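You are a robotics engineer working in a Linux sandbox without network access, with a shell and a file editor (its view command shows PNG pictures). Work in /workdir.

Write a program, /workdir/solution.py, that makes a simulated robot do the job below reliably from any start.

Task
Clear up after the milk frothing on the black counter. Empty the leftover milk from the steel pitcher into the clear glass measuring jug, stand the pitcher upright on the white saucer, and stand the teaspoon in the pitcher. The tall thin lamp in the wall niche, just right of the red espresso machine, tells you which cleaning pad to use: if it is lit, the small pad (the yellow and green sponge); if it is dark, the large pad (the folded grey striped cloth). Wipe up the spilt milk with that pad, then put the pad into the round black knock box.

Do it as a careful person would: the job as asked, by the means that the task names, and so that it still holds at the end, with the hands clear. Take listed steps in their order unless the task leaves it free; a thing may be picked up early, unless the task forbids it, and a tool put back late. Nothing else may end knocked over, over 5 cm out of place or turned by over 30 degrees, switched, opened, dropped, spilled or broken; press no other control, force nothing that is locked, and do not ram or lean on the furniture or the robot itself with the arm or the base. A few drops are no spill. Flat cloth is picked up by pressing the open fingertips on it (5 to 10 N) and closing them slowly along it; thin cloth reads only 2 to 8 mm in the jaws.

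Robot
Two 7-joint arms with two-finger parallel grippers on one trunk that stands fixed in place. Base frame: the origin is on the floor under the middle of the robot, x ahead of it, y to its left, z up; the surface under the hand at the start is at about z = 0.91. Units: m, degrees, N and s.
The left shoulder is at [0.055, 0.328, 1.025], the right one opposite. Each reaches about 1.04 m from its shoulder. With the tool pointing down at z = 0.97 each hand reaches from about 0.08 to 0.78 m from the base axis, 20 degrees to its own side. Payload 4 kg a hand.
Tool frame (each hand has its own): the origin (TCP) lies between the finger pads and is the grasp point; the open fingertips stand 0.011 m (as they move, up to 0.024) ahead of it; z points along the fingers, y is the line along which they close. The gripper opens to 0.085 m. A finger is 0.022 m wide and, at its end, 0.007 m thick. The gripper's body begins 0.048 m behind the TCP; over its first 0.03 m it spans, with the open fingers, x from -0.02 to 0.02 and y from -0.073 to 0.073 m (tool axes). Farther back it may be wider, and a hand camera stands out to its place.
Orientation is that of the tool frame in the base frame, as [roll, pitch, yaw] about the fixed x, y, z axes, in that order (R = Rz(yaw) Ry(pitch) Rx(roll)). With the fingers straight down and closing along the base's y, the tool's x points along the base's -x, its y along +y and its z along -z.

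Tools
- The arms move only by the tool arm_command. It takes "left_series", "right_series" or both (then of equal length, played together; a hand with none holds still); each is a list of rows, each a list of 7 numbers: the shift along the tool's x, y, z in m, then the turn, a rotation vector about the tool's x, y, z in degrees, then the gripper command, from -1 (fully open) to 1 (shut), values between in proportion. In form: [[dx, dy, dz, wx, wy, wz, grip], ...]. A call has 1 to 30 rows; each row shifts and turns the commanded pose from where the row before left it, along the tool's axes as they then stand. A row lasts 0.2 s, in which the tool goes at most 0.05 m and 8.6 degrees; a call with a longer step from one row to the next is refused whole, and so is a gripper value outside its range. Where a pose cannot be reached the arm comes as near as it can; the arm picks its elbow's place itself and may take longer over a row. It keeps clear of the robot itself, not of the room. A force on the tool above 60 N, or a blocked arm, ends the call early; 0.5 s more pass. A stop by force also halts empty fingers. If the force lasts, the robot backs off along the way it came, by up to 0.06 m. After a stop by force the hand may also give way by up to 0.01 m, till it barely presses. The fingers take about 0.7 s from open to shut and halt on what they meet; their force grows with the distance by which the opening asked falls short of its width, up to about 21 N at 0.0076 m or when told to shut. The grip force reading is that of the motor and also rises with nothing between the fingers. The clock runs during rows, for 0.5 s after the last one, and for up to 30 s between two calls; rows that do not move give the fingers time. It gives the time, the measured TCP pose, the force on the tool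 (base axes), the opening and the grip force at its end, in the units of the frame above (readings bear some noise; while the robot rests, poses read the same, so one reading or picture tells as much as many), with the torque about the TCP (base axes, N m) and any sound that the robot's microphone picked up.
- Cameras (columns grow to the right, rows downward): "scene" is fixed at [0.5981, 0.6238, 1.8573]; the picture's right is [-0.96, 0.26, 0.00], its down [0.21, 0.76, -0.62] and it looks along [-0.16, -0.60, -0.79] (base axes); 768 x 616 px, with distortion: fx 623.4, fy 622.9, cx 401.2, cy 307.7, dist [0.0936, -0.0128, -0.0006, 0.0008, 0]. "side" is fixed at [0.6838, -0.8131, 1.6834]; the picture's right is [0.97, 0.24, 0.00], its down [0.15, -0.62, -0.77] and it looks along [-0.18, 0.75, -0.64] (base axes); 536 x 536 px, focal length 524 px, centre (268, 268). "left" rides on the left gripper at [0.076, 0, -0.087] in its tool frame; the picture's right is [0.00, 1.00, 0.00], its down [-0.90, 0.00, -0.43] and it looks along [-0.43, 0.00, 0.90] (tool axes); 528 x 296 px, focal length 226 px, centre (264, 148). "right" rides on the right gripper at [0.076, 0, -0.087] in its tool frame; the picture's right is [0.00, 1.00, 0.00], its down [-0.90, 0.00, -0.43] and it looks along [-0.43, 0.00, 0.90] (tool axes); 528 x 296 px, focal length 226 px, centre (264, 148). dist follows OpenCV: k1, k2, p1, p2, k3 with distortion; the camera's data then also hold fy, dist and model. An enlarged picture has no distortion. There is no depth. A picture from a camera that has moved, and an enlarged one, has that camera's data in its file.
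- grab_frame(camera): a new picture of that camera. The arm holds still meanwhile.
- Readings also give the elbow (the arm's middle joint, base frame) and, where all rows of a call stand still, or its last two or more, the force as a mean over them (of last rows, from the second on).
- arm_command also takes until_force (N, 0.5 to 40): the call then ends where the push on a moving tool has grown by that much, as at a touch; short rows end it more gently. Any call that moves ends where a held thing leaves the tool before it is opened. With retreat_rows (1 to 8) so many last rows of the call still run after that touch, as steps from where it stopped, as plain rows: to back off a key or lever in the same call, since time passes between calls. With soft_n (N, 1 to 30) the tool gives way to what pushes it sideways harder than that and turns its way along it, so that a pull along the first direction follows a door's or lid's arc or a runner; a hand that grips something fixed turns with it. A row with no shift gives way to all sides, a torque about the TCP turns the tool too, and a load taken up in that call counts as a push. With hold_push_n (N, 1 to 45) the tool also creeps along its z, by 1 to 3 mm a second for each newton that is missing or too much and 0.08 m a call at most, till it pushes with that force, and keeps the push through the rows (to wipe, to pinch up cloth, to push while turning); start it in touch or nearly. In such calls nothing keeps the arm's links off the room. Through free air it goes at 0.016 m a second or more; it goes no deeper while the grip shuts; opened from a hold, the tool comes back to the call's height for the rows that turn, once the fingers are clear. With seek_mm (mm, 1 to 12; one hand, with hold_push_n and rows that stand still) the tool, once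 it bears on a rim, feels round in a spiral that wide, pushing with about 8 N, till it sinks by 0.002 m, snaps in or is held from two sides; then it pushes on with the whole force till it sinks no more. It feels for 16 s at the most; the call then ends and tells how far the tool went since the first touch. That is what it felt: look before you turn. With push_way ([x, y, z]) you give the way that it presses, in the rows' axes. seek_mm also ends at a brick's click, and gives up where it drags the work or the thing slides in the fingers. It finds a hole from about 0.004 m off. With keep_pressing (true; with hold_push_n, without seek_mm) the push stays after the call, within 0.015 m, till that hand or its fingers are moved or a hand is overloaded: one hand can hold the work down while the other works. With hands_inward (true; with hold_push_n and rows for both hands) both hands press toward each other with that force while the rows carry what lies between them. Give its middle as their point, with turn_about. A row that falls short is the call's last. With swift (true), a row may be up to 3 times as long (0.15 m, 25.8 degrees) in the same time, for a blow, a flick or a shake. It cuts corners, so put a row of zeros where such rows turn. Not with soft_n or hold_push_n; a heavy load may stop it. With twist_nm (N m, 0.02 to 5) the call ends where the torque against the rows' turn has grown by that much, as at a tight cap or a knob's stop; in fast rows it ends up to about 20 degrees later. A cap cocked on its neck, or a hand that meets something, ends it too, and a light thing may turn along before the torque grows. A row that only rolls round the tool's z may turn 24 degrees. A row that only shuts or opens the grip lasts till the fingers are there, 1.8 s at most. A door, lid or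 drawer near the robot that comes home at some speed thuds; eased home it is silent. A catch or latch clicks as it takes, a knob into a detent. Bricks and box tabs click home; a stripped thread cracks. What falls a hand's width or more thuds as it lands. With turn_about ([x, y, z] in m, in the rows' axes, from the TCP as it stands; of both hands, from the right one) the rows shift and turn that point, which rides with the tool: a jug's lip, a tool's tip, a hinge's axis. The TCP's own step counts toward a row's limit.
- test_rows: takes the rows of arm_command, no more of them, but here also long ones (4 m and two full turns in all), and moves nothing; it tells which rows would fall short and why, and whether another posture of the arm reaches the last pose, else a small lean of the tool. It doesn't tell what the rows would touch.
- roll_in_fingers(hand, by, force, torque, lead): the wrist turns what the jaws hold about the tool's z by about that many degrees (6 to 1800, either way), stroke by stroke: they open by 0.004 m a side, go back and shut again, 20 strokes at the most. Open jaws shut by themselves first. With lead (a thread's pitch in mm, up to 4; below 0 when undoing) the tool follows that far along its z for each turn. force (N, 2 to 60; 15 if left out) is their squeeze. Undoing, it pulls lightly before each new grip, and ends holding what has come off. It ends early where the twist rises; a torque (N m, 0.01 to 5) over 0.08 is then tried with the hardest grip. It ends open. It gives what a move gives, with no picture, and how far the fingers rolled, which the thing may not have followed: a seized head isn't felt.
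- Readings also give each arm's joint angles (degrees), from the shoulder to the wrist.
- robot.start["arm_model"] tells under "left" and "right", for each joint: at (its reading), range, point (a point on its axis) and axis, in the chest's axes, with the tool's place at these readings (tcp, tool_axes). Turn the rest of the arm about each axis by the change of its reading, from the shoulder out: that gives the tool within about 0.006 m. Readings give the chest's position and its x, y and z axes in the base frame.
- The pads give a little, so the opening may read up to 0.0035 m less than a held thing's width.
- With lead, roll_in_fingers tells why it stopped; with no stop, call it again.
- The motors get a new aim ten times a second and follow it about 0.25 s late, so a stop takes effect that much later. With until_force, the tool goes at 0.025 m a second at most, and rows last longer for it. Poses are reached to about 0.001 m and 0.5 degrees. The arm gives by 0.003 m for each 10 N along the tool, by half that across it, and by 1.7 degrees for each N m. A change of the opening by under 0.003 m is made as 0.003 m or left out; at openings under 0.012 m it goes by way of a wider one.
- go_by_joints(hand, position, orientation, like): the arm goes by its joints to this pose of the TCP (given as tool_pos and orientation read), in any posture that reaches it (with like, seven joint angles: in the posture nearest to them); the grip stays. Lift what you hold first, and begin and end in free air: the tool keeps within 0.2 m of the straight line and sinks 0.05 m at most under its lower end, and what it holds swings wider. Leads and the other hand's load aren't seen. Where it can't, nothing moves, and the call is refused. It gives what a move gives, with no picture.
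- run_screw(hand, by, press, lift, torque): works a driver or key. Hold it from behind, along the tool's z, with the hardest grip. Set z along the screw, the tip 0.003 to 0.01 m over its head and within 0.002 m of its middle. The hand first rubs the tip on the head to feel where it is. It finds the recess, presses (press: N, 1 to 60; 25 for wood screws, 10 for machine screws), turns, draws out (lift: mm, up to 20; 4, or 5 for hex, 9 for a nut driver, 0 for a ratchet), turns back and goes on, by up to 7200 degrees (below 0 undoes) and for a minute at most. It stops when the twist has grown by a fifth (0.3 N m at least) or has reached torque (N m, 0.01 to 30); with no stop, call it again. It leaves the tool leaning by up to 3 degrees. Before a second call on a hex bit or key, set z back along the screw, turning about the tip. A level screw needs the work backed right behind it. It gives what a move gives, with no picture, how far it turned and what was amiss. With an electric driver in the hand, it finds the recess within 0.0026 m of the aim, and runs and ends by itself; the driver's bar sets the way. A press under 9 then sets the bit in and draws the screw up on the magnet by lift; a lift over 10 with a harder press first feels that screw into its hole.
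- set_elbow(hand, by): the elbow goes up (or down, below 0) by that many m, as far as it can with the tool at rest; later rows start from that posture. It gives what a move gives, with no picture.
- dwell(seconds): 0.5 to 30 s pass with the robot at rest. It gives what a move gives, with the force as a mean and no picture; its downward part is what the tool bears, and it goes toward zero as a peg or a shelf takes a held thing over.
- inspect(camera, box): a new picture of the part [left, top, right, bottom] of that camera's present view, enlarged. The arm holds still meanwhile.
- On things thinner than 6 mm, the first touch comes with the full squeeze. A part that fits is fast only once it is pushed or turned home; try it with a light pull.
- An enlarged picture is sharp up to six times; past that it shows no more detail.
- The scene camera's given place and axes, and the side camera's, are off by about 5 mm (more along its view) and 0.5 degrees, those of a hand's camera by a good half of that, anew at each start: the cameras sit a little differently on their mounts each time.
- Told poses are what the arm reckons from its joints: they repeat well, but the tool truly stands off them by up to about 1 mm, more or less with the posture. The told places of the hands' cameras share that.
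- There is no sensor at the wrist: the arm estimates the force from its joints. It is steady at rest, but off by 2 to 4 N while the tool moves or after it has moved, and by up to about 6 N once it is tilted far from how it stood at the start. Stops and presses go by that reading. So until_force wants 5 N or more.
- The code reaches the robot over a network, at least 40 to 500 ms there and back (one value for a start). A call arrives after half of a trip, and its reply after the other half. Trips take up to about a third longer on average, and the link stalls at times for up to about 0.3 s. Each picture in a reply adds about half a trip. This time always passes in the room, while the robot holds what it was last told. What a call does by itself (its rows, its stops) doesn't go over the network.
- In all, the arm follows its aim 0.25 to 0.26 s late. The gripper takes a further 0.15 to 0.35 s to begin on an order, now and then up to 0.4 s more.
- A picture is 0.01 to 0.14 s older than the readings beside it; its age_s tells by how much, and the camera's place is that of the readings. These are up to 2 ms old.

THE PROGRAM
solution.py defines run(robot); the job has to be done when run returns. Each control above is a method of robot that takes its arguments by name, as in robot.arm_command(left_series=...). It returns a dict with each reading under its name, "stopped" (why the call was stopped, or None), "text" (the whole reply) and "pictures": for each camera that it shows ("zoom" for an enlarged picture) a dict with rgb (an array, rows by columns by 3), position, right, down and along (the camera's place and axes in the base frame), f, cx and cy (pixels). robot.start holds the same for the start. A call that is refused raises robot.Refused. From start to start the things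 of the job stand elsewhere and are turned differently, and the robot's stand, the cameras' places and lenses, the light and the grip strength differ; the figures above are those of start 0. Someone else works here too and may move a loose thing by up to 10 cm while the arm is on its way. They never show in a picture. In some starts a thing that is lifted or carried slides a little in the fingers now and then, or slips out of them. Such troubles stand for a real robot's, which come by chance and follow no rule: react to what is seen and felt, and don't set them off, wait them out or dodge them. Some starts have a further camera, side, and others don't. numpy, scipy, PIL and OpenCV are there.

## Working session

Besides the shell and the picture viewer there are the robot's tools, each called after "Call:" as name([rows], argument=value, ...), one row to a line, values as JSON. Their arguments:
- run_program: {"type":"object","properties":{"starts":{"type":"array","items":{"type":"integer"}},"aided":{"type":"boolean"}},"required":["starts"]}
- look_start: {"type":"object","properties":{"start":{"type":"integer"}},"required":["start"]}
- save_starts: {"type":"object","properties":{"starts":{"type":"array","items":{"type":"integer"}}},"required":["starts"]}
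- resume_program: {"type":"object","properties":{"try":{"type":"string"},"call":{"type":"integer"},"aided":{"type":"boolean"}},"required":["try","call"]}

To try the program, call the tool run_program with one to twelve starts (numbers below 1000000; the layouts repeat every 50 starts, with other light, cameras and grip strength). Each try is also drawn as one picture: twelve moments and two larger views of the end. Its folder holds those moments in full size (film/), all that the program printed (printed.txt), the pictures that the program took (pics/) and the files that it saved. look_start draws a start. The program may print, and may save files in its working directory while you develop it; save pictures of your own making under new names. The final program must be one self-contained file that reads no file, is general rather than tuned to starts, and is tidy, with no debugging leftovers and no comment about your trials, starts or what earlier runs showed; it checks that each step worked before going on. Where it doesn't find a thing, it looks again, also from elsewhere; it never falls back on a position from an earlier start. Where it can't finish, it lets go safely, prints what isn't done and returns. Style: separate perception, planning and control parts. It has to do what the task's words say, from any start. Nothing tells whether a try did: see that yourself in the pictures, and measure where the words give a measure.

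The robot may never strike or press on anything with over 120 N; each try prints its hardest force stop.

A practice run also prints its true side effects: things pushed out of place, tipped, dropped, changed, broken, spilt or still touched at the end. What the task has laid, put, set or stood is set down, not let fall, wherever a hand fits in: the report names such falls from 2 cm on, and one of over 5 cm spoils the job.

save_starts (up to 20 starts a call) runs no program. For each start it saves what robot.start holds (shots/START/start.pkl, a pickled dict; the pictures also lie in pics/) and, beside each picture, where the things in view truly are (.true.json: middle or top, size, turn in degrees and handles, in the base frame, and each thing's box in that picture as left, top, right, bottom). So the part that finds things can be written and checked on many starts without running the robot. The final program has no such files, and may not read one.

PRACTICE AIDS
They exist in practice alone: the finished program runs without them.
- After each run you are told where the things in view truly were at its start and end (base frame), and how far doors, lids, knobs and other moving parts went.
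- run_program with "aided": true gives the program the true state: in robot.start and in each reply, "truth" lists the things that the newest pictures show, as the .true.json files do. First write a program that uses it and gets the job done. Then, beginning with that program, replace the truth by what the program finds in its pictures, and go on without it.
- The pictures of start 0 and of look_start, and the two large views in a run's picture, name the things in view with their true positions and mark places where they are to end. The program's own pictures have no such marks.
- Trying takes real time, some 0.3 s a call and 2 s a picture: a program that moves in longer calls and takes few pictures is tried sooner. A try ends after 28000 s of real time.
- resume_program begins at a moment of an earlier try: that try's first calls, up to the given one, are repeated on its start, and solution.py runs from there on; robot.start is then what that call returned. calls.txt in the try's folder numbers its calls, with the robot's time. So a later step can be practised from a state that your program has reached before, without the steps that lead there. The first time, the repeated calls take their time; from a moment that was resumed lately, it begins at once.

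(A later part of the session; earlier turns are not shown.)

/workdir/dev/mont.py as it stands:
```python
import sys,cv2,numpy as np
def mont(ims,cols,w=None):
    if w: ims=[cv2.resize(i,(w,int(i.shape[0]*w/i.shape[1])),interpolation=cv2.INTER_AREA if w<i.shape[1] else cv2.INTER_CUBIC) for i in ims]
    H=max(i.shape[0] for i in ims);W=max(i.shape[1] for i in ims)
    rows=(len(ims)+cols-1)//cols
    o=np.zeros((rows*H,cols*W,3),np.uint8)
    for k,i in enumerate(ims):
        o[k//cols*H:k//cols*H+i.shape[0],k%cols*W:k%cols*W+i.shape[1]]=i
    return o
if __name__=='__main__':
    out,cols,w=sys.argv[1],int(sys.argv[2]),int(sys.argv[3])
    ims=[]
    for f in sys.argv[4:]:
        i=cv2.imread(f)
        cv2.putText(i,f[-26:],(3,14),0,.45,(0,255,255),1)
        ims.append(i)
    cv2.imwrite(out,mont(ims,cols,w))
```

```bash
cd /workdir && cat src/40_kin* src/45_planner*
```

```text
# ---------------------------------------------------------------- planning: the arms and what is in their way

class Kinematics:
    """One arm's joints, from the model that the robot gives."""

    def __init__(self, start, side):
        model, chest = start["arm_model"][side], np.array(start["chest position"])
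        self.rest = np.radians(model["at"])
        self.limits = np.radians(model["range"])
        self.points = np.array(model["point"]) + chest
        self.axes = np.array(model["axis"]) / np.linalg.norm(model["axis"], axis=1)[:, None]
        self.skew = np.array([np.cross(np.eye(3), axis) for axis in self.axes])
        self.skew_squared = self.skew @ self.skew
        self.tool = shift(*(model["tcp"] + chest))
        self.tool[:3, :3] = Rotation.from_matrix(np.array(model["tool_axes"]).T).as_matrix()
        self.wrist = placed(np.linalg.inv(self.tool), self.points[5])
        self.shoulder = np.array([*self.points[0, :2], self.points[1, 2]])

    def forward(self, joints):
        """The tool's pose, and a point and the axis of each joint."""
        change = (joints - self.rest)[:, None, None]
        turns = np.eye(3) + np.sin(change) * self.skew + (1 - np.cos(change)) * self.skew_squared
        links = np.tile(np.eye(4), (7, 1, 1))
        links[:, :3, :3] = turns
        links[:, :3, 3] = self.points - np.einsum("nij,nj->ni", turns, self.points)
        for index in range(1, 7):
            links[index] = links[index - 1] @ links[index]
        points = np.einsum("nij,nj->ni", links[:, :3, :3], self.points) + links[:, :3, 3]
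        return links[6] @ self.tool, points, np.einsum("nij,nj->ni", links[:, :3, :3], self.axes)

    def reach(self, joints, goal):
        """The posture at a nearby pose, by the least joint motion, as the robot itself picks it."""
        for _ in range(8):
            pose, points, axes = self.forward(joints)
            swing = goal[:3, :3] @ pose[:3, :3].T
            error = np.r_[goal[:3, 3] - pose[:3, 3], (swing - swing.T)[[2, 0, 1], [1, 2, 0]] / 2]
            if np.abs(error).max() < 1.5e-3:
                return joints
            jacobian = np.vstack([np.cross(axes, pose[:3, 3] - points).T, axes.T])
            joints = joints + jacobian.T @ np.linalg.solve(jacobian @ jacobian.T + 1e-4 * np.eye(6), error)
        return None

    def margin(self, joints):
        """Degrees left to the nearest end of a joint; an outstretched elbow counts as one."""
        room = np.minimum(joints - self.limits[:, 0], self.limits[:, 1] - joints)
        return float(np.degrees(min(room.min(), joints[3] - np.radians(15))))

    def follow(self, joints, poses, margin=JOINT_MARGIN):
        """The postures along a path, or None where the arm cannot follow it."""
        track = []
        for pose in poses:
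            following = self.reach(joints, pose)
            if following is None or np.abs(following - joints).max() > 0.45:
                return None
            if self.margin(following) < min(margin, self.margin(joints) - 0.5):
                return None
            joints = following
            track.append(joints)
        return track

    def postures(self, pose, swivels=(0, -30, 30, -60, 60)):
        """Elbow-up postures that reach a pose."""
        wrist, found = placed(pose, self.wrist), []
        for swivel in swivels:
            joints = np.radians([0, 20, swivel, 80, 0, 0, 0])
            joints[0] = self.axes[0, 2] * np.radians(heading_of(wrist - self.shoulder))
            for _ in range(25):
                straight, points, axes = self.forward(joints)
                error = wrist - points[5]
                if np.abs(error).max() < 2e-4:
                    break
                jacobian = np.cross(axes[[0, 1, 3]], points[5] - points[[0, 1, 3]]).T
                step = jacobian.T @ np.linalg.solve(jacobian @ jacobian.T + 1e-4 * np.eye(3), error)
                joints[[0, 1, 3]] += step / max(1, np.abs(step).max() / 0.5)
            else:
                continue
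            signs = np.sign((axes[4:] @ straight[:3, :3])[[0, 1, 2], [2, 1, 2]])
            roll, bend, spin = euler_zyz(straight[:3, :3].T @ pose[:3, :3])
            for angles in ((roll, bend, spin), (roll + 180, -bend, spin + 180)):
                posture = np.r_[joints[:4], signs * np.radians(wrapped(np.array(angles)))]
                if self.margin(posture) >= JOINT_MARGIN:
                    found.append(posture)
        return found

    def link_balls(self, joints):
        """The upper arm and the forearm as balls (rows of x, y, z and radius), with room to spare."""
        points = self.forward(joints)[1]
        shares = np.array([0.0, 0.25, 0.5, 0.75])[:, None]
        centres = np.vstack([points[3] + shares * (points[5] - points[3]), points[3] + shares[1:3] * (points[1] - points[3])])
        return np.c_[centres, [0.075, 0.07, 0.06, 0.055, 0.065, 0.065]]

    def limbs(self, joints, opening):
        """The arm, the hand and its fingers as chains of balls that cover them in a picture."""
        tool, points, _ = self.forward(joints)
        half, tip = opening / 2, tip_reach(opening)
        arm = np.c_[[points[0] - [0, 0, 0.3], points[1], points[3], points[5], placed(tool, (0, 0, -0.11))], [0.055] * 4 + [0.042]]
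        parts = [[(0.078, 0, -0.10, 0.03), (0.055, 0, -0.15, 0.05), (-0.038, 0, -0.103, 0.026)]]
        parts += [[(0, side * (half + 0.004), tip - 0.006, 0.012), (0, side * (half + 0.008), tip - 0.04, 0.015),
                   (0, side * (0.04 + 0.3 * half), -0.06, 0.022), (0, 0, -0.06, 0.02)] for side in (1, -1)]
        return [arm] + [shape_at(tool, np.array(part)) for part in parts]


def euler_zyz(matrix):
    roll = np.arctan2(matrix[1, 2], matrix[0, 2])
    rest = Rotation.from_euler("z", -roll).as_matrix() @ matrix
    return np.degrees([roll, np.arctan2(rest[0, 2], rest[2, 2]), np.arctan2(rest[1, 0], rest[1, 1])])


def tip_reach(opening):
    """How far the fingertips stand ahead of the tool's origin."""
    return 0.024 - 0.013 * (opening / FULL_OPENING) ** 2


def hand_shape(opening):
    """The hand as balls in the tool's axes; the four of the fingertips come first."""
    half, tip = opening / 2, tip_reach(opening)
    pairs = [(0.0, half + 0.003, tip - 0.009, 0.009), (0.0, half + 0.005, tip - 0.027, 0.012),
             (0.0, half + 0.014, tip - 0.051, 0.019), (0.0, 0.044 + 0.3 * half, -0.078, 0.020),
             (0.0, 0.018, -0.075, 0.023), (0.055, 0.026, -0.152, 0.026)]
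    middle = [(0.078, 0.0, -0.100, 0.026), (-0.038, 0.0, -0.103, 0.024), (0.0, 0.0, -0.309, 0.055)]
    middle += [(0.0, 0.0, back, 0.041) for back in (-0.125, -0.165, -0.205, -0.25)]
    return np.array([(x, side * y, z, radius) for x, y, z, radius in pairs for side in (1, -1)] + middle)


def shape_at(pose, shape):
    return np.c_[placed(pose, shape[:, :3]), shape[:, 3]]


@dataclass
class Space:
    """What stands on and about the counter: upright cylinders (x, y, radius, top), boxes and balls."""
    cylinders: list
    boxes: list
    balls: np.ndarray

    def clearance(self, balls):
        centres = balls[:, None, :3]
        x, y, radius, top = np.array(self.cylinders).T
        beyond = np.stack([np.hypot(centres[..., 0] - x, centres[..., 1] - y) - radius, centres[..., 2] - top], -1)
        low, high = np.array(self.boxes).transpose(1, 0, 2)
        gaps = [signed_distance(beyond), signed_distance(np.maximum(low - centres, centres - high)),
                np.linalg.norm(centres - self.balls[:, :3], axis=-1) - self.balls[:, 3]]
        return float((np.hstack(gaps) - balls[:, 3:]).min())

    def hand_clearance(self, poses, shape):
        """The least gap round a hand on its way; only its fingertips and its load may meet the counter."""
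        balls = np.array([shape_at(pose, shape) for pose in poses])
        body = balls[:, 4:len(hand_shape(0))]
        return min(self.clearance(balls.reshape(-1, 4)), (body[..., 2] - body[..., 3]).min() - TOP)

    def link_clearance(self, kinematics, track):
        balls = np.vstack([kinematics.link_balls(joints) for joints in track])
        return min(self.clearance(balls), (balls[:, 2] - balls[:, 3]).min() - TOP)


def signed_distance(beyond):
    return np.linalg.norm(np.maximum(beyond, 0), axis=-1) + np.minimum(beyond.max(-1), 0)


# ---------------------------------------------------------------- planning: the choice of motions

@dataclass
class Option:
    """One way to do a step: the tool's path, how little it is liked, and what the step needs to know of it."""
    path: list
    cost: float = 0.0
    detail: object = None


@dataclass
class Plan:
    """An option that the arm can follow; the postures of `route` lead to its path, and `end` is the last on it."""
    option: Option
    cost: float
    route: list
    end: np.ndarray


@dataclass
class Planner:
    """Chooses among options by playing them through with one arm.

    On the route, `shape` (the hand and its load) keeps clear of all of `space`; on the path itself,
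    `work_shape` keeps clear of `work_space`, which leaves out what the step is meant to touch.
    Where `upright` is given, that axis of the tool stays pointing up on the route.
    """
    kinematics: Kinematics
    shape: np.ndarray
    space: Space
    work_shape: np.ndarray
    work_space: Space
    upright: np.ndarray = None

    def ranked(self, options):
        """The options in which the hand is clear, with their costs and poses, the best first."""
        ranked = []
        for option in options:
            wrists = np.array([placed(pose, self.kinematics.wrist) for pose in option.path])
            spans = np.linalg.norm(wrists - self.kinematics.shoulder, axis=1)
            if WRIST_SPAN[0] < spans.min() and spans.max() < WRIST_SPAN[1]:
                poses = option.path[:1] + (subdivided(option.path, 0.025, 8) if len(option.path) > 1 else [])
                gap = min(self.work_space.hand_clearance(poses, self.work_shape), self.space.hand_clearance(poses[:1], self.shape))
                if gap > 0.002:
                    ranked.append((option.cost + 2 * shortfall(gap, 0.015), option, poses))
        return sorted(ranked, key=lambda entry: entry[0])

    def strain(self, track):
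        """How near the joints come to their ends, the wrist to straight and the links to the room."""
        if track is None:
            return np.inf
        gap = self.work_space.link_clearance(self.kinematics, track[::2] + track[-1:])
        margin = min(self.kinematics.margin(joints) for joints in track)
        bend = np.degrees(min(abs(joints[5]) for joints in track))
        return shortfall(gap, 0.1) + shortfall(margin, 25) + shortfall(bend, 25) if gap > 0.01 else np.inf

    def plans(self, joints, options):
        """Plans from a posture, in about the order of their worth."""
        ranked, pending = self.ranked(options), []
        for index, (cost, option, poses) in enumerate(ranked):
            for posture in self.kinematics.postures(poses[0]):
                track = self.kinematics.follow(posture, poses)
                travel = 0.2 * np.abs(posture - joints).max() + 0.12 * abs(posture[2]) + 0.08 * abs(posture[4])
                total = cost + travel + self.strain(track)
                if np.isfinite(total):
                    pending.append(Plan(option, total, [posture], track[-1]))
            pending.sort(key=lambda plan: plan.cost)
            bound = ranked[index + 1][0] + 0.6 if index + 1 < len(ranked) else np.inf
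            while pending and pending[0].cost <= bound:
                plan = pending.pop(0)
                route = self.route(joints, plan.route[0])
                if route:
                    yield replace(plan, route=route)

    def plan(self, joints, options):
        return next(self.plans(joints, options), None)

    def can_follow(self, joints, path):
        """Whether the tool can go straight on from a posture through the poses of a path."""
        poses = subdivided([self.kinematics.forward(joints)[0]] + path, 0.025, 8)
        return self.work_space.hand_clearance(poses[2:] or poses, self.work_shape) > -0.002 \
            and np.isfinite(self.strain(self.kinematics.follow(joints, poses, margin=1.5)))

    def gap(self, track):
        """The least room round arm, hand and load in these postures; none where the load would tilt."""
        poses = [self.kinematics.forward(joints)[0] for joints in track]
        if self.upright is not None and min(pose[2, :3] @ self.upright for pose in poses) < np.cos(np.radians(18)):
            return -1.0
        lowest = min((balls[:, 2] - balls[:, 3]).min() for balls in (shape_at(pose, self.shape) for pose in poses))
        return min(self.space.hand_clearance(poses, self.shape), lowest - TOP, self.space.link_clearance(self.kinematics, track))

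    def route(self, start, goal):
        """Postures to pass on the way from one to another, or None."""
        wanted = np.clip(0.8 * self.gap([start, goal]), 0.002, 0.035)
        for detour in self.detours(start, goal):
            if all(via is not None and self.gap([via]) > wanted for via in detour):
                legs = list(zip([start] + detour, detour + [goal]))
                if all(self.gap(np.linspace(a, b, 2 + int(np.abs(b - a).max() / 0.09))) >= wanted for a, b in legs):
                    return [hop for leg in legs for hop in self.hops(*leg)]
        return None

    def detours(self, start, goal):
        """Lists of postures that a route might pass, the plainest first."""
        yield []
        level = min(self.kinematics.forward(joints)[0][2, 3] for joints in (start, goal))
        for shares, rise in itertools.product(((0.5,), (0.2, 0.5, 0.8)), (0.04, 0.1, 0.18)):
            yield [self.raised(start + share * (goal - start), level + rise) for share in shares]
        random = np.random.default_rng(0)
        limits = self.kinematics.limits + np.radians([15, -15])
        for spread in np.linspace(0.1, 0.8, 50):
            via = start + random.uniform(0.3, 0.7) * (goal - start) + spread * random.normal(size=7) * (0.8, 0.6, 0.6, 0.8, 1, 1, 1)
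            yield [self.raised(np.clip(via, limits[:, 0], limits[:, 1]), level + 0.1)]

    def raised(self, joints, height):
        """A nearby posture with the tool at that height or more, over the counter, and the load upright; or None."""
        pose = self.kinematics.forward(joints)[0]
        goal = pose.copy()
        goal[[0, 2], 3] = np.maximum(goal[[0, 2], 3], (0.3, height))
        if self.upright is not None:
            goal[:3, :3] = Rotation.align_vectors([(0, 0, 1)], [pose[:3, :3] @ self.upright])[0].as_matrix() @ pose[:3, :3]
        track = self.kinematics.follow(joints, subdivided([pose, goal], 0.04, 10))
        return track[-1] if track else None

    def hops(self, start, goal):
        """Cuts a move by the joints into parts in which the tool keeps near the straight line."""
        places = np.array([self.kinematics.forward(joints)[0][:3, 3] for joints in np.linspace(start, goal, 9)])
        strays = np.linalg.norm(places - np.linspace(places[0], places[-1], 9), axis=1).max()
        if strays < 0.14 and places[:, 2].min() > min(places[0, 2], places[-1, 2]) - 0.03:
            return [goal]
        middle = (start + goal) / 2
        return self.hops(start, middle) + self.hops(middle, goal)


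def shortfall(value, wanted):
    return max(0.0, 1 - value / wanted) ** 2
```

```bash
cd /workdir && cat src/50_ways* src/60_control*
```

```text
# ---------------------------------------------------------------- planning: the ways to do each step

def ring(radius, height, thickness):
    return np.c_[arc(radius), np.tile((height, thickness), (49, 1))]


# Balls round each thing that is carried, in its own axes.
BALLS = {
    "pitcher": np.array([(0, 0, 0.025, 0.046), (0, 0, 0.07, 0.042), (-0.05, 0, 0.065, 0.03)]),
    "spoon": np.array([(x, 0, 0.007, 0.016) for x in np.linspace(-0.056, 0.056, 5)]),
    "sponge": np.array([(x, y, 0.015, 0.024) for x in (-0.029, 0, 0.029) for y in (-0.014, 0.014)]),
    "cloth": np.array([(0, 0, -0.005, 0.06)]),
}

# What a hand that reaches into a thing has to miss, as balls in that thing's axes.
WALLS = {
    "pitcher": np.vstack([ring(0.032, 0.095, 0.002), (-0.047, 0, 0.084, 0.011), (-0.061, 0, 0.076, 0.011), (0, 0, 0.04, 0.045)]),
    "knock box": np.vstack([ring(0.0675, height, 0.003) for height in (0.117, 0.1, 0.083, 0.066)]
                           + [[(x, 0, 0.1, 0.009) for x in np.linspace(-0.06, 0.06, 17)]]),
}


def furniture(machine):
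    """Boxes round the espresso machine with its handles, the row of tools by the wall, the screen and the wall."""
    if machine is None:
        return [((0.2, -3, 0), (3, 3, TOP + 0.13))] + furniture(MACHINE_KEEP_OUT)
    x, y = machine
    return [((x - 0.03, y - 0.05, 0), (3, 3, 1.45)), ((x - 0.125, y + 0.125, 0), (3, 3, 1.45)),
            ((x + 0.165, -3, 0), (3, 3, 1.005)), ((x + 0.075, -3, 1.36), (3, 3, 3)), ((x + 0.32, -3, 0), (3, 3, 3))]


def watching(side):
    """Poses out of the way, from which the hand's camera overlooks the counter."""
    sign = 1 if side == "left" else -1
    return [Option([tool_pose((0.40, sign * (0.37 + aside), 1.33), -15 * sign, 45 + steeper)], 5 * abs(aside) + 0.02 * steeper)
            for aside, steeper in itertools.product((0, 0.05, -0.05), (0, 15))]


def facing_lamp(attempt):
    """Poses from which the left hand's camera looks past the espresso machine into the niche."""
    point = np.array([0.45, 0.27, 1.28]) + attempt * np.array([0.03, -0.07, -0.01])
    return [Option([tool_pose(point, 25 + 4 * attempt, descent, False)], descent - 45) for descent in (45, 50)]


def overlooking(point, attempt):
    """Poses from which a hand's camera looks down on a point, from another side at each attempt."""
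    liked = (0, 50, -50)[attempt % 3]
    return [Option([tool_pose(point, heading, descent) @ shift(z=-0.27)], 0.01 * (abs(heading - liked) + abs(descent - 55)))
            for heading, descent in itertools.product(range(-100, 101, 25), (40, 55, 70))]


def low_grip(x, height, descent, opening, camera_ahead):
    """A grip that points along a thing's x axis and has the fingertips' lowest corner at (x, 0, height)."""
    return tool_pose((x, 0, height), 0, descent, camera_ahead) @ shift(0.011 if camera_ahead else -0.011, 0, -tip_reach(opening))


def grips(name):
    """The tool's poses in a thing's own axes by which it can be taken, each with its cost."""
    if name == "pitcher":                       # from the side, with one finger through the handle
        return [(tool_pose((0, 0, 0.066), side + skew, descent) @ shift(z=0.005), 0.05 * abs(skew) + 0.03 * (descent - 14))
                for side, skew, descent in itertools.product((90, -90), (0, -8, 8), (14, 22, 30))]
    if name == "spoon":                         # by the handle, pointing toward the bowl
        return [(low_grip(-0.033, 0.0, descent, 0.0, ahead), 0.02 * abs(descent - 70))
                for descent, ahead in itertools.product((80, 70, 60), (True, False))]
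    if name == "sponge":                        # across its width, behind the middle
        return [(turn("z", end) @ low_grip(-0.014, 0.004, descent, SQUEEZE["sponge"], ahead), 0.02 * (descent - 35) + 0.2 * (not ahead))
                for end, descent, ahead in itertools.product((0, 180), (35, 45, 55, 65), (True, False))]
    return [(tool_pose((0, 0, 0.02), heading, 90), 0.0) for heading in (90, -90)]


def makeshift_grips(name):
    """Grips from above, which serve only to move a thing to a handier place."""
    if name == "pitcher":                       # by the neck, clear of spout and handle
        return [(tool_pose((0, 0, 0.087), end + skew, descent, ahead), 0.005 * (abs(skew) + abs(descent - 75)))
                for end, skew, descent, ahead in itertools.product((0, 180), (0, -35, 35), (55, 70, 90), (True, False))]
    x, height = (-0.033, 0.0) if name == "spoon" else (-0.01, 0.004)
    return [(low_grip(x + 0.02 * (descent > 90), height, descent, SQUEEZE[name], ahead), 0.01 * abs(descent - 85))
            for descent, ahead in itertools.product((45, 60, 75, 90, 105, 120, 135), (True, False))]


def taking(name, choice, thing, _):
    """In to one of a choice of grips, and up."""
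    rise, back, lift = (0.0, 0.085, 0.14) if name == "pitcher" else (0.06, 0.04, 0.11)
    for grip, cost in choice:
        pose = thing.pose @ grip
        yield Option([shift(z=rise) @ pose @ shift(z=-back), pose, shift(z=lift) @ pose], cost, grip)


def pouring(jug, grip):
    """The pitcher tips about its lip, which comes down over the middle of the jug."""
    for heading in range(0, 360, 15):
        lip = jug.place[:2] - 0.012 * unit(heading)
        heights = jug.place[2] + 0.112 + np.interp(POUR_TILTS, (0, 45, 90, 120), (0.135, 0.08, 0.055, 0.05))
        poses = [shift(*lip, height) @ turn("z", heading) @ turn("y", tilt) @ shift(-0.038, 0, -0.095) @ grip
                 for tilt, height in zip(POUR_TILTS, heights)]
        yield Option(poses + poses[-2::-1])


def standing(spots, grip):
    """Down onto one of some spots, and back out along the fingers."""
    for spot in spots:
        near = shift(z=0.008) @ spot.pose @ grip
        yield Option([shift(z=0.1) @ near, near, near @ shift(z=-0.085)])


def onto_saucer(saucer, grip):
    return standing([Sighting(saucer.place + (0, 0, SAUCER_WELL), yaw, 0.0) for yaw in range(0, 360, 15)], grip)


def into_pitcher(pitcher, grip):
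    """The spoon goes in bowl first, till it is just over the bottom; then the fingers draw back."""
    for heading, lean in itertools.product(range(0, 360, 20), (0, 8, 16)):
        axes = shift(*pitcher.place) @ turn("z", heading)
        spoon = shift(z=0.060) @ turn("y", 90 - lean) @ shift(-0.02, 0, -0.008) @ grip
        above = shift(-0.05 * np.sin(np.radians(lean)), 0, 0.13) @ spoon
        yield Option([axes @ above, axes @ spoon, shift(z=0.02) @ axes @ spoon @ shift(z=-0.06)], 0.01 * abs(lean - 8))


def wiping(spill, grip):
    """Down on the middle of the milk, to and fro across it in lanes, and up."""
    for heading, (margin, cost) in itertools.product(range(0, 360, 15), ((0.02, 0.0), (0.005, 0.5), (-0.01, 1.0))):
        local = spill @ turn("z", heading)[:2, :2]
        low, high = local.min(0), local.max(0)
        middle, (along, across) = (low + high) / 2, np.maximum((high - low) / 2 + (margin, margin - 0.025), (0.02, 0.008))
        lanes = np.linspace(-across, across, max(3, int(np.ceil(across / 0.015)) + 1))
        strokes = [(way * end * along, lane) for lane, way in zip(lanes, itertools.cycle((1, -1))) for end in (-1, 1)]
        poses = [turn("z", heading) @ shift(*(middle + stop), TOP) @ grip for stop in [(0, 0)] + strokes + [(0, 0)]]
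        yield Option([shift(z=0.08) @ poses[0]] + poses + [shift(z=0.14) @ poses[-1]], cost)


def into_box(box, grip):
    """The pad goes far end first between the bar and the wall, as far down as the fingers reach."""
    held = turn("y", 90) @ turn("z", 180 * (grip[0, 2] < 0)) @ shift(z=-0.0145) @ grip
    for end, side, sway, lean, depth in itertools.product((0, 180), (1, -1), (0, -12, 12), (0, 12, 24), np.arange(0, 0.05, 0.008)):
        gap = box.pose @ turn("z", 90 + end) @ shift(side * 0.032, 0, 0.105) @ turn("y", side * lean)
        above, inside = (gap @ shift(z=height) @ turn("x", sway) @ held for height in (0.11, -depth))
        yield Option([above, inside, above], 15 * (0.045 - depth) + 0.015 * abs(sway) + 0.008 * lean)


@dataclass
class Load:
    """What a hand holds, and the tool's pose in that thing's axes."""
    name: str
    grip: np.ndarray

    @property
    def balls(self):
        return shape_at(np.linalg.inv(self.grip), BALLS[self.name])


@dataclass
class Errand:
    """A move at a thing: its ways for a place and a grip, and the fingers' widest opening on them.

    The hand and its load keep clear of the target, or they "touch" it, or reach "into" it.
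    """
    target: str
    ways: object
    opening: float
    contact: str = None


POUR = Errand("jug", pouring, FULL_OPENING)
ONTO_SAUCER = Errand("saucer", onto_saucer, FULL_OPENING, "touch")
INTO_PITCHER = Errand("pitcher", into_pitcher, 0.025, "into")
WIPE = Errand("spill", wiping, 0.03, "touch")
INTO_BOX = Errand("knock box", into_box, 0.07, "into")


def fetching(name, choice):
    return Errand(name, functools.partial(taking, name, choice), SPREAD[name], "touch")


class Foresight:
    """Plans errands among the things as they were last seen."""

    def __init__(self, scene, arms):
        self.scene, self.arms = scene, arms

    def space(self, arm, without=(), walls=np.zeros((0, 4))):
        other = next(other for other in self.arms if other is not arm)
        limbs = np.vstack([other.kinematics.link_balls(other.joints), shape_at(other.pose, hand_shape(FULL_OPENING))])
        return Space(TRUNK + self.scene.cylinders(without), furniture(self.scene.machine), np.vstack([limbs + (0, 0, 0, 0.03), walls]))

    def planner(self, arm, load, errand=None):
        hand = hand_shape(errand.opening if errand else FULL_OPENING)
        shape = np.vstack([hand, load.balls]) if load else hand_shape(FULL_OPENING)
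        upright = load.grip[2, :3] if load and load.name == "pitcher" else None
        carried = [load.name] if load else []
        space = self.space(arm, carried)
        if errand is None or errand.contact is None:
            return Planner(arm.kinematics, shape, space, shape, space, upright)
        if errand.contact == "touch":
            return Planner(arm.kinematics, shape, space, shape if load else hand, self.space(arm, carried + [errand.target]), upright)
        walls = shape_at(self.scene.things[errand.target].pose, WALLS[errand.target])
        return Planner(arm.kinematics, shape, space, hand, self.space(arm, carried + [errand.target], walls), upright)

    def plans(self, arm, joints, load, errand):
        place = self.scene.spill if errand is WIPE else self.scene.things.get(errand.target)
        return self.planner(arm, load, errand).plans(joints, errand.ways(place, load and load.grip))

    def cost_after(self, arm, joints, load, errands):
        """The cost of doing errands one after another; infinite where one of them cannot be done."""
        cost = 0.0
        for errand in errands:
            plan = next(self.plans(arm, joints, load, errand), None)
            if plan is None:
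                return np.inf
            cost, joints = cost + plan.cost, plan.end
        return cost

    def grasp(self, errand, sequel):
        """The arm and the plan for taking a thing such that the errands of `sequel` can follow, or None."""
        thing, found = self.scene.things[errand.target], []
        for arm in sorted(self.arms, key=lambda arm: distance(arm.kinematics.shoulder, thing.place)):
            tried = {}
            for plan in self.plans(arm, arm.joints, None, errand):
                costs = tried.setdefault(id(plan.option), [])
                if len(costs) < 2 and not np.isfinite(costs).any():
                    costs.append(plan.cost + self.cost_after(arm, plan.end, Load(errand.target, plan.option.detail), sequel))
                    found += [(costs[-1], arm, plan)] if np.isfinite(costs[-1]) else []
                if len(found) >= 3 or len(tried) > 12:
                    break
            if found:
                return min(found, key=lambda entry: entry[0])[1:]
        return None

    def aside(self, arm, name, sequel):
        """The errand of setting a thing down on the open counter, where it can well be taken for `sequel`."""
        def handy(spot):
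            scene = copy.copy(self.scene)
            scene.things = {**scene.things, name: spot}
            return Foresight(scene, self.arms).grasp(fetching(name, [entry for entry in grips(name) if entry[1] < 0.3]), sequel)

        spots = self.free_spots(arm, name)
        if sequel:
            spots = list(itertools.islice(filter(handy, spots), 4))
        return Errand(None, lambda _, grip: standing(spots, grip), FULL_OPENING)

    def free_spots(self, arm, name):
        """Spots with room round them, the handiest for an arm first."""
        space, shoulder, spots = self.space(arm, [name]), arm.kinematics.shoulder, []
        pointing = heading_of(grips(name)[0][0][:2, 2]) if name != "cloth" else 0
        edge = self.scene.machine[0] - COUNTER_FRONT
        for x, y in itertools.product(np.arange(edge + 0.1, edge + 0.46, 0.05), np.arange(-0.55, 0.46, 0.05)):
            reach = distance((x, y), shoulder)
            room = space.clearance(np.array([(x, y, TOP, LOOKS[name].size)]))
            for slant in (0, 180, -40, 40, 140, 220) if room > 0.02 else ():
                yaw = heading_of(np.array((x, y)) - shoulder[:2]) - pointing + slant
                cost = abs(reach - 0.55) + 0.2 * shortfall(room, 0.1) + 0.001 * abs(wrapped(2 * slant)) / 2
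                spots.append((cost + 0.3 * distance((x, y), arm.pose[:2, 3]), Sighting(np.array([x, y, TOP]), yaw, 0.0)))
        return [spot for _, spot in sorted(spots, key=lambda entry: entry[0])[:60]]


# ---------------------------------------------------------------- control

class Trouble(Exception):
    """A step did not go as planned."""


class NoWay(Trouble):
    """No motion was found for a step."""


class Refusal(Trouble):
    """The robot did not take a call."""


class Link:
    """The robot and its latest readings."""

    def __init__(self, robot):
        self.robot, self.readings = robot, robot.start

    def call(self, control, **arguments):
        try:
            reply = getattr(self.robot, control)(**arguments)
        except self.robot.Refused as refusal:
            raise Refusal(f"{control} was refused: {refusal}") from None
        if "time" in reply:
            self.readings = reply
        return reply


class Arm:
    """Moves one arm and its gripper."""

    def __init__(self, link, side):
        self.link, self.side = link, side
        self.kinematics = Kinematics(link.robot.start, side)
        self.grip = -1.0
        self.load = None
        self.trail = []                         # the poses by which the hand has gone in among the things

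    def reading(self, name):
        return np.array(self.link.readings[f"{self.side}_{name}"])

    @property
    def pose(self):
        pose = shift(*self.reading("tool_pos"))
        pose[:3, :3] = Rotation.from_euler("xyz", self.reading("orientation"), degrees=True).as_matrix()
        return pose

    @property
    def joints(self):
        return np.radians(self.reading("joint angles"))

    @property
    def opening(self):
        return float(self.reading("opening"))

    def limbs(self):
        """Chains of balls that cover the arm and its load in a picture."""
        load = [shape_at(self.pose, self.load.balls)] if self.load else []
        return self.kinematics.limbs(self.joints, self.opening) + load

    def send(self, rows, **options):
        """Plays rows, as many calls as they take; gives the reason if they were stopped."""
        calls = -(-len(rows) // MAX_ROWS)
        for part in np.array_split(np.array(rows, float), calls):
            stopped = self.link.call("arm_command", **{f"{self.side}_series": part.tolist()}, **options)["stopped"]
            if stopped:
                return stopped
        return None

    def rows(self, waypoints, pace):
        poses = [self.pose] + subdivided([self.pose] + list(waypoints), *pace, eased=True)
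        steps = [np.linalg.inv(a) @ b for a, b in zip(poses, poses[1:])]
        return [[*step[:3, 3], *Rotation.from_matrix(step[:3, :3]).as_rotvec(degrees=True), self.grip] for step in steps]

    def move(self, waypoints, pace=BRISK):
        """Takes the tool through the waypoints and checks that it has arrived."""
        stopped = self.send(self.rows(waypoints, pace))
        way, angle = separation(self.pose, waypoints[-1])
        if stopped or way > 0.012 or angle > 4:
            raise Trouble(stopped or f"the {self.side} hand fell short")

    def feel(self, goal, force=6.0, pace=CREEP):
        """Goes toward a pose until the hand meets something; tells whether it did."""
        return self.send(self.rows([goal], pace), until_force=force) is not None

    def slide(self, waypoints, force, pace=GENTLE):
        """Goes along the waypoints while bearing down on the counter."""
        down = self.pose[:3, :3].T @ [0, 0, -1]
        stopped = self.send(self.rows(waypoints, pace), hold_push_n=force, push_way=down.tolist())
        if stopped:
            raise Trouble(stopped)

    def set_opening(self, opening, rows=1, **options):
        """Drives the fingers to an opening, over so many rows."""
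        goal = float(np.clip(1 - 2 * opening / FULL_OPENING, -1, 1))
        steps = list(np.linspace(self.grip, goal, rows + 1)[1:]) + [goal, goal]
        self.grip = goal
        self.send([[0, 0, 0, 0, 0, 0, grip] for grip in steps], **options)

    def take_posture(self, joints, splits=3):
        """Goes by the joints, in shorter hops where the robot will not make a long one."""
        pose = self.kinematics.forward(joints)[0]
        angles = Rotation.from_matrix(pose[:3, :3]).as_euler("xyz", degrees=True)
        try:
            reply = self.link.call("go_by_joints", hand=self.side, position=pose[:3, 3].tolist(),
                                   orientation=angles.tolist(), like=np.degrees(joints).tolist())
        except Refusal:
            if not splits:
                raise
            self.take_posture((self.joints + joints) / 2, splits - 1)
            self.take_posture(joints, splits - 1)
            return
        if reply["stopped"] or np.abs(self.joints - joints).max() > np.radians(25):
            raise Trouble(reply["stopped"] or f"the {self.side} arm took another posture")

    def lead_in(self, plan):
        """Brings the arm to the first pose of a plan."""
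        for joints in plan.route:
            if np.abs(joints - self.joints).max() > 0.02:
                self.take_posture(joints)

    def back_out(self):
        """Returns along the trail."""
        trail, self.trail = self.trail, []
        if trail:
            nearest = np.argmin([np.dot(separation(self.pose, pose), (1, 0.002)) for pose in trail])
            self.move(trail[max(nearest - 1, 0)::-1], GENTLE)
```

```bash
cd /workdir && cat src/70_job* dev/debug.py dev/resume.py dev/per.py dev/build.sh
```

```text
class Worker:
    """Both arms and the cameras: takes things, brings them somewhere and puts them down."""

    def __init__(self, robot):
        self.link = Link(robot)
        self.left, self.right = self.arms = [Arm(self.link, side) for side in SIDES]
        self.eyes = Eyes(self.link, self.arms)
        self.scene = Scene(self.eyes)
        self.foresight = Foresight(self.scene, self.arms)

    def holder(self, name):
        return next((arm for arm in self.arms if arm.load and arm.load.name == name), None)

    def go(self, arm, options):
        """Takes an arm through free air to the best of some poses; tells whether there was a way."""
        if np.dot(separation(arm.pose, options[0].path[0]), (1, 0.002)) < 0.02:
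            return True
        plan = self.foresight.planner(arm, arm.load).plan(arm.joints, options)
        if plan:
            arm.lead_in(plan)
        return plan is not None

    def stand_by(self, arm):
        if not self.go(arm, watching(arm.side)):
            raise Trouble(f"the {arm.side} arm has no free way back")

    def locate(self, name, idle):
        """Sights a thing; where that fails, looks again from elsewhere with the idle arms."""
        thing = self.scene.sight(name)
        for attempt in range(4 if idle else 0):
            if thing:
                break
            known = self.scene.things.get(name)
            point = known.place if known and attempt < 2 else np.array([0.55, (0.25, -0.3)[attempt % 2], TOP])
            arm = min(idle, key=lambda arm: distance(arm.kinematics.shoulder, point))
            if self.go(arm, overlooking(point, attempt)):
                thing = self.scene.sight(name)
                self.stand_by(arm)
        if thing is None:
            raise Trouble(f"the {name} is not to be seen")
        return thing

    def approach(self, errand, choose):
        """Leads a hand to the start of an errand, and on after the target if that has been moved.

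        `choose` gives the arm and its plan. Gives the arm and the path, fitted to a last look at the target.
        """
        for _ in range(4):
            before, chosen = self.scene.things[errand.target], choose()
            if chosen is None:
                raise NoWay(f"no arm has a way to the {errand.target}")
            arm, plan = chosen
            idle = [other for other in self.arms if other is not arm]
            self.stand_by(*idle)
            arm.lead_in(plan)
            after = self.locate(errand.target, idle)
            if not after.differs(before, LOOKS[errand.target]):
                path = [after.pose @ np.linalg.inv(before.pose) @ pose for pose in plan.option.path]
                if self.foresight.planner(arm, arm.load, errand).can_follow(arm.joints, path):
                    return arm, path
        raise Trouble(f"the hand does not get to the {errand.target}")

    def bring(self, arm, errand):
        """Carries the load to the start of an errand; gives the path from there on."""
        def choose():
            plan = next(self.foresight.plans(arm, arm.joints, arm.load, errand), None)
            return plan and (arm, plan)

        path = self.approach(errand, choose)[1]
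        self.check_hold(arm)
        return path

    def take(self, name, sequel):
        """Takes a thing such that the errands of `sequel` can be done, if need be from a handier place; gives the arm."""
        arm = self.holder(name)
        if arm:
            return arm
        for needed in [name] + [errand.target for errand in sequel if errand is not WIPE]:
            if needed not in self.scene.things:
                self.locate(needed, self.arms)
        try:
            return self.pick_up(fetching(name, grips(name)), sequel)
        except NoWay:
            arm = min(self.arms, key=lambda arm: distance(arm.kinematics.shoulder, self.scene.things[name].place))
            aside = self.foresight.aside(arm, name, sequel)
            self.put_aside(self.pick_up(fetching(name, makeshift_grips(name)), [aside]), aside)
            return self.pick_up(fetching(name, grips(name)), sequel)

    def pick_up(self, errand, sequel):
        name = errand.target
        arm, (standoff, pose, lifted) = self.approach(errand, lambda: self.foresight.grasp(errand, sequel))
        arm.trail = [standoff, pose]
        arm.move([standoff], GENTLE)
        self.close_on(arm, name, pose)
        arm.load = Load(name, np.linalg.inv(self.scene.things[name].pose) @ arm.pose)
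        self.check_hold(arm)
        self.scene.remove(name)
        arm.trail = [lifted, pose]
        arm.move([lifted], GENTLE)
        arm.trail = []
        self.check_hold(arm)
        return arm

    @staticmethod
    def close_on(arm, name, pose):
        if name == "spoon":
            arm.set_opening(SPREAD[name])
            arm.move([shift(z=0.007) @ pose], GENTLE)
            if not arm.feel(shift(z=-0.012) @ pose):
                raise Trouble("the fingers did not meet the counter")
            arm.move([shift(z=0.002) @ arm.pose], CREEP)
            arm.set_opening(SQUEEZE[name], rows=3)
        elif name == "cloth":
            arm.move([shift(z=0.012) @ pose], GENTLE)
            if not arm.feel(shift(z=-0.02) @ pose):
                raise Trouble("the fingers did not meet the cloth")
            arm.set_opening(SQUEEZE[name], rows=15, hold_push_n=7)
        else:
            arm.move([pose], GENTLE)
            arm.set_opening(SQUEEZE[name], rows=3)

    def still_holds(self, arm):
        low, high = HELD[arm.load.name]
        return low < arm.opening < high

    def check_hold(self, arm):
        if not self.still_holds(arm):
            raise Trouble(f"the {arm.load.name} is not in the fingers")

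    def release(self, arm, opening, way_out):
        """Opens the fingers and draws them off."""
        arm.set_opening(opening, rows=3)
        arm.load, arm.trail = None, [way_out, arm.pose]
        arm.back_out()
        arm.set_opening(FULL_OPENING)

    def put_down(self, arm, path):
        """Lowers the load till it stands, and lets go."""
        above, near, away = path
        name, arm.trail = arm.load.name, [above, near]
        arm.move([above, shift(z=0.008) @ near], GENTLE)
        if not arm.feel(shift(z=-0.03) @ near, pace=(0.003, 2)):
            raise Trouble(f"the {name} did not come to stand")
        self.check_hold(arm)
        self.scene.expect(name, shift(z=-0.008) @ near @ np.linalg.inv(arm.load.grip))
        self.release(arm, FULL_OPENING, arm.pose @ np.linalg.inv(near) @ away)

    def put_aside(self, arm, aside):
        """Sets the load down on a free part of the counter."""
        plan = next(self.foresight.plans(arm, arm.joints, arm.load, aside), None)
        if plan is None:
            raise NoWay(f"there is no free place for the {arm.load.name}")
        arm.lead_in(plan)
        self.put_down(arm, plan.option.path)

    def recover(self):
        """Gets the hands clear after a step has gone wrong, and looks where everything is."""
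        for arm in self.arms:
            if arm.load and not self.still_holds(arm):
                self.scene.loose.add(arm.load.name)
                arm.load = None
            if arm.load is None and arm.grip > -1:
                arm.set_opening(FULL_OPENING)
            arm.back_out()
            if arm.load:
                self.put_aside(arm, self.foresight.aside(arm, arm.load.name, []))
            self.stand_by(arm)
        self.scene.survey(self.eyes.views())


# ---------------------------------------------------------------- the job

class Job:
    """The steps in their order. Each can be taken up again after it has gone wrong."""

    def __init__(self, robot):
        self.worker = Worker(robot)
        self.eyes, self.scene = self.worker.eyes, self.worker.scene
        self.pad = None

    def look_round(self):
        """Reads the lamp, sets the cameras right and finds the things."""
        worker, lit, views = self.worker, None, list(self.eyes.first)
        for attempt in range(3):
            if (lit is None or self.scene.machine is None) and worker.go(worker.left, facing_lamp(attempt)):
                views.append(self.eyes.view("left"))
                lit = read_lamp(self.eyes.close_up(views[-1], LAMP_NICHE, 0.22))
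                self.scene.machine = find_machine(views[-1:])
        if lit is None or self.scene.machine is None:
            raise Trouble("the lamp beside the espresso machine is not to be seen")
        self.pad = "sponge" if lit else "cloth"
        for arm in worker.arms:
            worker.stand_by(arm)
        overview = self.eyes.views()
        self.eyes.mounts = calibrate(views + overview)
        self.scene.survey(overview)
        self.scene.find_spill()

    def empty_pitcher(self):
        arm = self.worker.take("pitcher", [POUR, ONTO_SAUCER])
        path = self.worker.bring(arm, POUR)
        arm.trail = path[:len(POUR_TILTS)]
        arm.move(arm.trail[:4], GENTLE)
        arm.move(arm.trail[4:], (0.01, 2))
        self.worker.link.call("dwell", seconds=2.0)
        arm.back_out()
        self.worker.check_hold(arm)

    def stand_pitcher(self):
        worker = self.worker
        arm = worker.take("pitcher", [ONTO_SAUCER])
        worker.put_down(arm, worker.bring(arm, ONTO_SAUCER))
        saucer = self.scene.things["saucer"]
        self.scene.loose.discard("saucer")
        if distance(worker.locate("pitcher", worker.arms).place, saucer.place) > 0.015:
            raise Trouble("the pitcher does not stand in the middle of the saucer")

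    def stand_spoon(self):
        worker = self.worker
        arm = worker.take("spoon", [INTO_PITCHER])
        above, inside, away = worker.bring(arm, INTO_PITCHER)
        arm.trail = [above, inside]
        arm.move([above, between(above, inside, [0.15])[0]], GENTLE)
        arm.feel(inside)
        worker.check_hold(arm)
        worker.release(arm, INTO_PITCHER.opening, arm.pose @ np.linalg.inv(inside) @ away)
        worker.stand_by(arm)
        self.scene.sight("pitcher")

    def wipe_up(self):
        worker = self.worker
        if not self.scene.find_spill():
            raise Trouble("the spilt milk is not to be seen")
        arm = worker.take(self.pad, [WIPE, INTO_BOX])
        plan = next(worker.foresight.plans(arm, arm.joints, arm.load, WIPE), None)
        if plan is None:
            raise Trouble("the pad does not reach the milk")
        arm.lead_in(plan)
        above, down, *strokes, lifted = plan.option.path
        arm.trail = [above, down]
        arm.move([above, shift(z=0.012) @ down], GENTLE)
        if not arm.feel(shift(z=-0.015) @ down):
            raise Trouble("the pad did not meet the counter")
        sag = shift(z=arm.pose[2, 3] - down[2, 3])
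        arm.slide([sag @ pose for pose in strokes], 6)
        arm.trail = [lifted, down]
        arm.back_out()
        worker.check_hold(arm)
        views = self.eyes.views()
        self.eyes.close_ups(views, np.r_[self.scene.spill.mean(0), TOP], 0.06)

    def bin_pad(self):
        worker = self.worker
        arm = worker.take(self.pad, [INTO_BOX])
        above, inside, _ = worker.bring(arm, INTO_BOX)
        arm.trail = [above, inside]
        arm.move([above, between(above, inside, [0.2])[0]], GENTLE)
        arm.feel(inside)
        worker.check_hold(arm)
        worker.release(arm, INTO_BOX.opening, above)
        worker.stand_by(arm)
        self.scene.sight("knock box")

    def attempt(self, step):
        """Tries a step till it has worked; gives the last trouble where it has not."""
        for attempt in range(ATTEMPTS):
            try:
                if attempt:
                    self.worker.recover()
                return step()
            except Trouble as trouble:
                print(f"{step.__name__}: {trouble}")
                last = trouble
        return last

    def run(self):
        steps = {"read the lamp": self.look_round,
                 "empty the pitcher into the jug": self.empty_pitcher,
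                 "stand the pitcher on the saucer": self.stand_pitcher,
                 "stand the teaspoon in the pitcher": self.stand_spoon,
                 "wipe up the spilt milk": self.wipe_up,
                 "put the pad into the knock box": self.bin_pad}
        for index, step in enumerate(steps.values()):
            if self.attempt(step):
                print("Not done:", "; ".join(list(steps)[index:]))
                return
        print("All done.")


def run(robot):
    Job(robot).run()


# ---- dev only
import time as _time, traceback as _tb, pickle as _pickle
_LOG = open('log.txt', 'w'); _T0 = _time.time(); _N = [0]; _TR = {}; _JOB = []; _DUMP = []
_NAMES = {'pitcher': 'milk pitcher', 'jug': 'measuring jug', 'spoon': 'teaspoon', 'cloth': 'bar cloth'}
def _log(*a): print(*a, file=_LOG, flush=True)
_call = Link.call
def _logged(self, control, **kw):
    _N[0] += 1
    r = _call(self, control, **kw)
    for x in r.get('truth') or []: _TR[x['name']] = x
    if control in ('grab_frame', 'inspect'):
        return r
    h = kw.get('hand') or ('left' if 'left_series' in kw else 'right')
    extra = {k: v for k, v in kw.items() if k in ('until_force', 'hold_push_n')}
    n = len(kw.get(h + '_series', []))
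    dq = np.round(np.array(r[h + '_joint angles']) - kw['like']).astype(int).tolist() if 'like' in kw else ''
    _log('#%d %.0f/%.0f' % (_N[0], r['time'], _time.time() - _T0), control[:3], h[0], n or '', extra or '', r[h + '_tool_pos'], 'F', r[h + '_force'], 'o', r[h + '_opening'], r[h + '_grasp_force'], dq,
         (r['stopped'] or '')[:150], [l for l in r['text'].split('\n') if 'sound' in l or 'heard' in l] or '')
    return r
Link.call = _logged
def _true(name):
    t = _TR.get(_NAMES.get(name, name))
    if t is None: return None
    if 'corners' in t and name in ('sponge', 'cloth'):
        C = np.array(t['corners']); a, b = C[1] - C[0], C[2] - C[1]
        return np.r_[C[:, :2].mean(0), heading_of(a if np.hypot(*a[:2]) > np.hypot(*b[:2]) else b)]
    yaw = t.get('yaw', 0)
    return np.r_[np.array(t['centre'][:2]) + {'pitcher': .0165, 'jug': .0205}.get(name, 0) * unit(yaw), yaw + 90 * (name == 'knock box')]
def _err(name, s):
    t = _true(name); p = LOOKS[name].period or 1e-9
    e = '' if t is None else ' err %.0f %.0f %.0f' % (*(1000 * (s.place[:2] - t[:2])), (s.yaw - t[2] + p / 2) % p - p / 2)
    return '%s %.3f %.3f %.0f s%.2f%s' % (name, *s.place[:2], s.yaw, s.score, e)
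_sight = Scene.sight
def _s(self, name):
    n = _N[0]; r = _sight(self, name); _log('  SIGHT #%d-%d' % (n + 1, _N[0]), _err(name, r) if r else name + ' NONE'); return r
Scene.sight = _s
_survey = Scene.survey
def _sv(self, views):
    old = dict(self.things); _survey(self, views)
    for k, v in self.things.items():
        if old.get(k) is not v: _log('  SURVEY', _err(k, v))
Scene.survey = _sv
_li = Arm.lead_in
def _l(self, plan):
    p = plan.option.path[min(1, len(plan.option.path) - 1)]
    _log('  PLAN', self.side, 'cost %.2f/%.2f' % (plan.cost, plan.option.cost), 'hd %.0f dsc %.0f cam %.1f' % (heading_of(p[:2, 2]), -np.degrees(np.arcsin(p[2, 2])), p[2, 0]), p[:3, 3].round(3), np.degrees(plan.route[-1]).round().astype(int)); _li(self, plan)
Arm.lead_in = _l
_ch = Worker.check_hold
def _c(self, arm):
    t = _TR.get(_NAMES.get(arm.load.name, arm.load.name))
    if t:
        want = arm.pose @ np.linalg.inv(arm.load.grip)
        _log('  HOLD', arm.load.name, 'centre in own axes', (1000 * placed(np.linalg.inv(want), t['centre'])).round(), {k: v for k, v in t.items() if k not in ('name', 'centre', 'box', 'size', 'handles')} if arm.load.name != 'sponge' else (1000 * placed(np.linalg.inv(want), t['corners'])).round().astype(int).tolist())
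    _ch(self, arm)
Worker.check_hold = _c
_at = Job.attempt
def _a(self, step):
    _log('STEP', step.__name__, '#%d' % _N[0]); _JOB[:] = [self]; return _at(self, step)
Job.attempt = _a
_ti = Trouble.__init__
def _t(self, *a): _log('TROUBLE', *a); _ti(self, *a)
Trouble.__init__ = _t
_vo = Eyes.view_of
def _v(self, camera, picture):
    v = _vo(self, camera, picture)
    _DUMP.append(dict(n=_N[0], camera=camera, mount=self.mounts[camera], limbs=[l for a in self.arms for l in a.limbs()], picture={k: x for k, x in picture.items() if k != 'rgb'},
                      arms={a.side: (a.pose, a.opening, a.load and (a.load.name, a.load.grip)) for a in self.arms}, truth=dict(_TR),
                      things={k: (s.place, s.yaw) for k, s in _JOB[0].scene.things.items()} if _JOB else {}, spill=_JOB[0].scene.spill if _JOB else None))
    return v
Eyes.view_of = _v
_run = run
def run(robot):
    try: _run(robot)
    finally: _pickle.dump(_DUMP, open('views.pkl', 'wb')); _log('END')


def resumed(robot, n, job=True):
    import json, glob, pickle
    d = pickle.load(open(f'/workdir/shots/{n % 50}/start.pkl', 'rb'))
    now = robot.dwell(seconds=.5)
    robot.start = {**d, **now, 'pictures': d['pictures']}
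    job = Job(robot)
    for a in job.worker.arms:
        if a.opening < .083: a.grip = 1.0
    return job
"""offline perception helpers"""
import pickle,json,glob,sys,time
sys.path.insert(0,'/workdir/dev')
from mont import mont
exec(open('/workdir/dev/exp_head.py').read())
for f in sorted(glob.glob('/workdir/src/[0-4]*.py')): exec(compile(open(f).read(),f,'exec'))
S12=[1,2,3,5,6,7,8,11,12,13,21,32]
np.set_printoptions(precision=4,suppress=True,linewidth=170)
def truth(s):
    T={}
    for f in glob.glob(f'/workdir/shots/{s}/pics/*.true.json'):
        for x in json.load(open(f))['things']: T[x['name']]=x
    o={}
    t=T['milk pitcher']; o['pitcher']=(*(t['centre'][:2]+.0165*unit(t['yaw'])),t['yaw'])
    t=T['measuring jug']; o['jug']=(*(t['centre'][:2]+.0205*unit(t['yaw'])),t['yaw'])
    for k,n in (('saucer','saucer'),('spoon','teaspoon'),('knock box','knock box')): t=T[n]; o[k]=(*t['centre'][:2],t['yaw']+90*(k=='knock box'))
    for k,n in (('sponge','sponge'),('cloth','bar cloth')):
        if n in T:
            t=T[n]; C=np.array(t['corners']); a,b=C[1]-C[0],C[2]-C[1]
            o[k]=(*C[:,:2].mean(0),heading_of(a if np.hypot(*a[:2])>np.hypot(*b[:2]) else b))
    return o
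def limbs_of(start,rd):
    L=[]
    for h in SIDES: L+=Kinematics(start,h).limbs(np.radians(rd[h+'_joint angles']),rd[h+'_opening'])
    return L
def start_views(s):
    d=pickle.load(open(f'/workdir/shots/{s}/start.pkl','rb')); L=limbs_of(d,d)
    return d,[View(n,p,np.eye(4),L) for n,p in d['pictures'].items()]
def survey(s,side=True):
    d,V0=start_views(s); log=pickle.load(open(f'/workdir/runs/015_start{s}/log.pkl','rb'))
    mk=lambda k,cam,m=np.eye(4): View(cam,log[k]['pic'],m,limbs_of(d,log[k]['readings']))
    names=[n for n in d['pictures'] if side or n!='side']
    V1=[mk(n,n) for n in names]
    V0=[v for v in V0 if v.camera in names]
    mounts=calibrate([v for v in V0 if v.camera in SIDES]+[mk('lamp','left')]+V1)
    for v in V0: v.pose=v.told@mounts[v.camera]
    Z={k:mk(k,k.split(':')[0],mounts[k.split(':')[0]]) for k in log if ':' in k and k.split(':')[0] in names}
    Z['lamp']=mk('lampzoom','left',mounts['left']); Z['lampwide']=mk('lamp','left',mounts['left'])
    return V0,V1,Z,mounts
def tried(run):
    """views of a debug run by call number (my numbering, as in log.txt)"""
    dump=pickle.load(open(f'/workdir/runs/{run}/views.pkl','rb'))[2:]; files=[f for f in sorted(glob.glob(f'/workdir/runs/{run}/pics/*.png'),key=lambda f:int(f.split('/')[-1].split('_')[0])) if '/000_' not in f]
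    assert len(dump)==len(files),(len(dump),len(files)); out={}
    class Lazy(dict):
        def __missing__(s,n):
            d,f=out[n]; v=View(d['camera'],{**d['picture'],'rgb':cv2.imread(f)[...,::-1].copy()},d['mount'],d['limbs']); v.info=d; v.zoom='zoom' in f; v.file=f; s[n]=v
            if v.zoom: v.counter_level=s[max(m for m in out if m<n and out[m][0]['camera']==d['camera'] and 'zoom' not in out[m][1])].counter_level
            return v
        def span(s,a,b,zoom=None): return [s[n] for n in range(a,b+1) if n in out and (zoom is None or s[n].zoom==zoom)]
    for d,f in zip(dump,files): out[d['n']]=(d,f)
    return Lazy()
def show(views,cols=3,w=420,mask=True):
    ims=[]
    for v in views:
        im=v.rgb[...,::-1].copy()
        if mask: cv2.drawContours(im,cv2.findContours(1-v.clear,cv2.RETR_LIST,cv2.CHAIN_APPROX_NONE)[0],-1,(255,0,255),1)
        im=cv2.resize(im,(w,int(im.shape[0]*w/im.shape[1])),interpolation=cv2.INTER_AREA); cv2.putText(im,'%d %s'%(v.info['n'],v.camera),(3,14),0,.45,(0,255,255)); ims.append(im)
    cv2.imwrite('/workdir/dev/m.png',mont(ims,cols))
#!/bin/bash
# dev/build.sh [extra dev files...] : concatenates the sources into solution.py
cd /workdir; cat src/*.py "$@" > solution.py; python3 -m py_compile solution.py && rm -rf __pycache__; wc -l solution.py
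```

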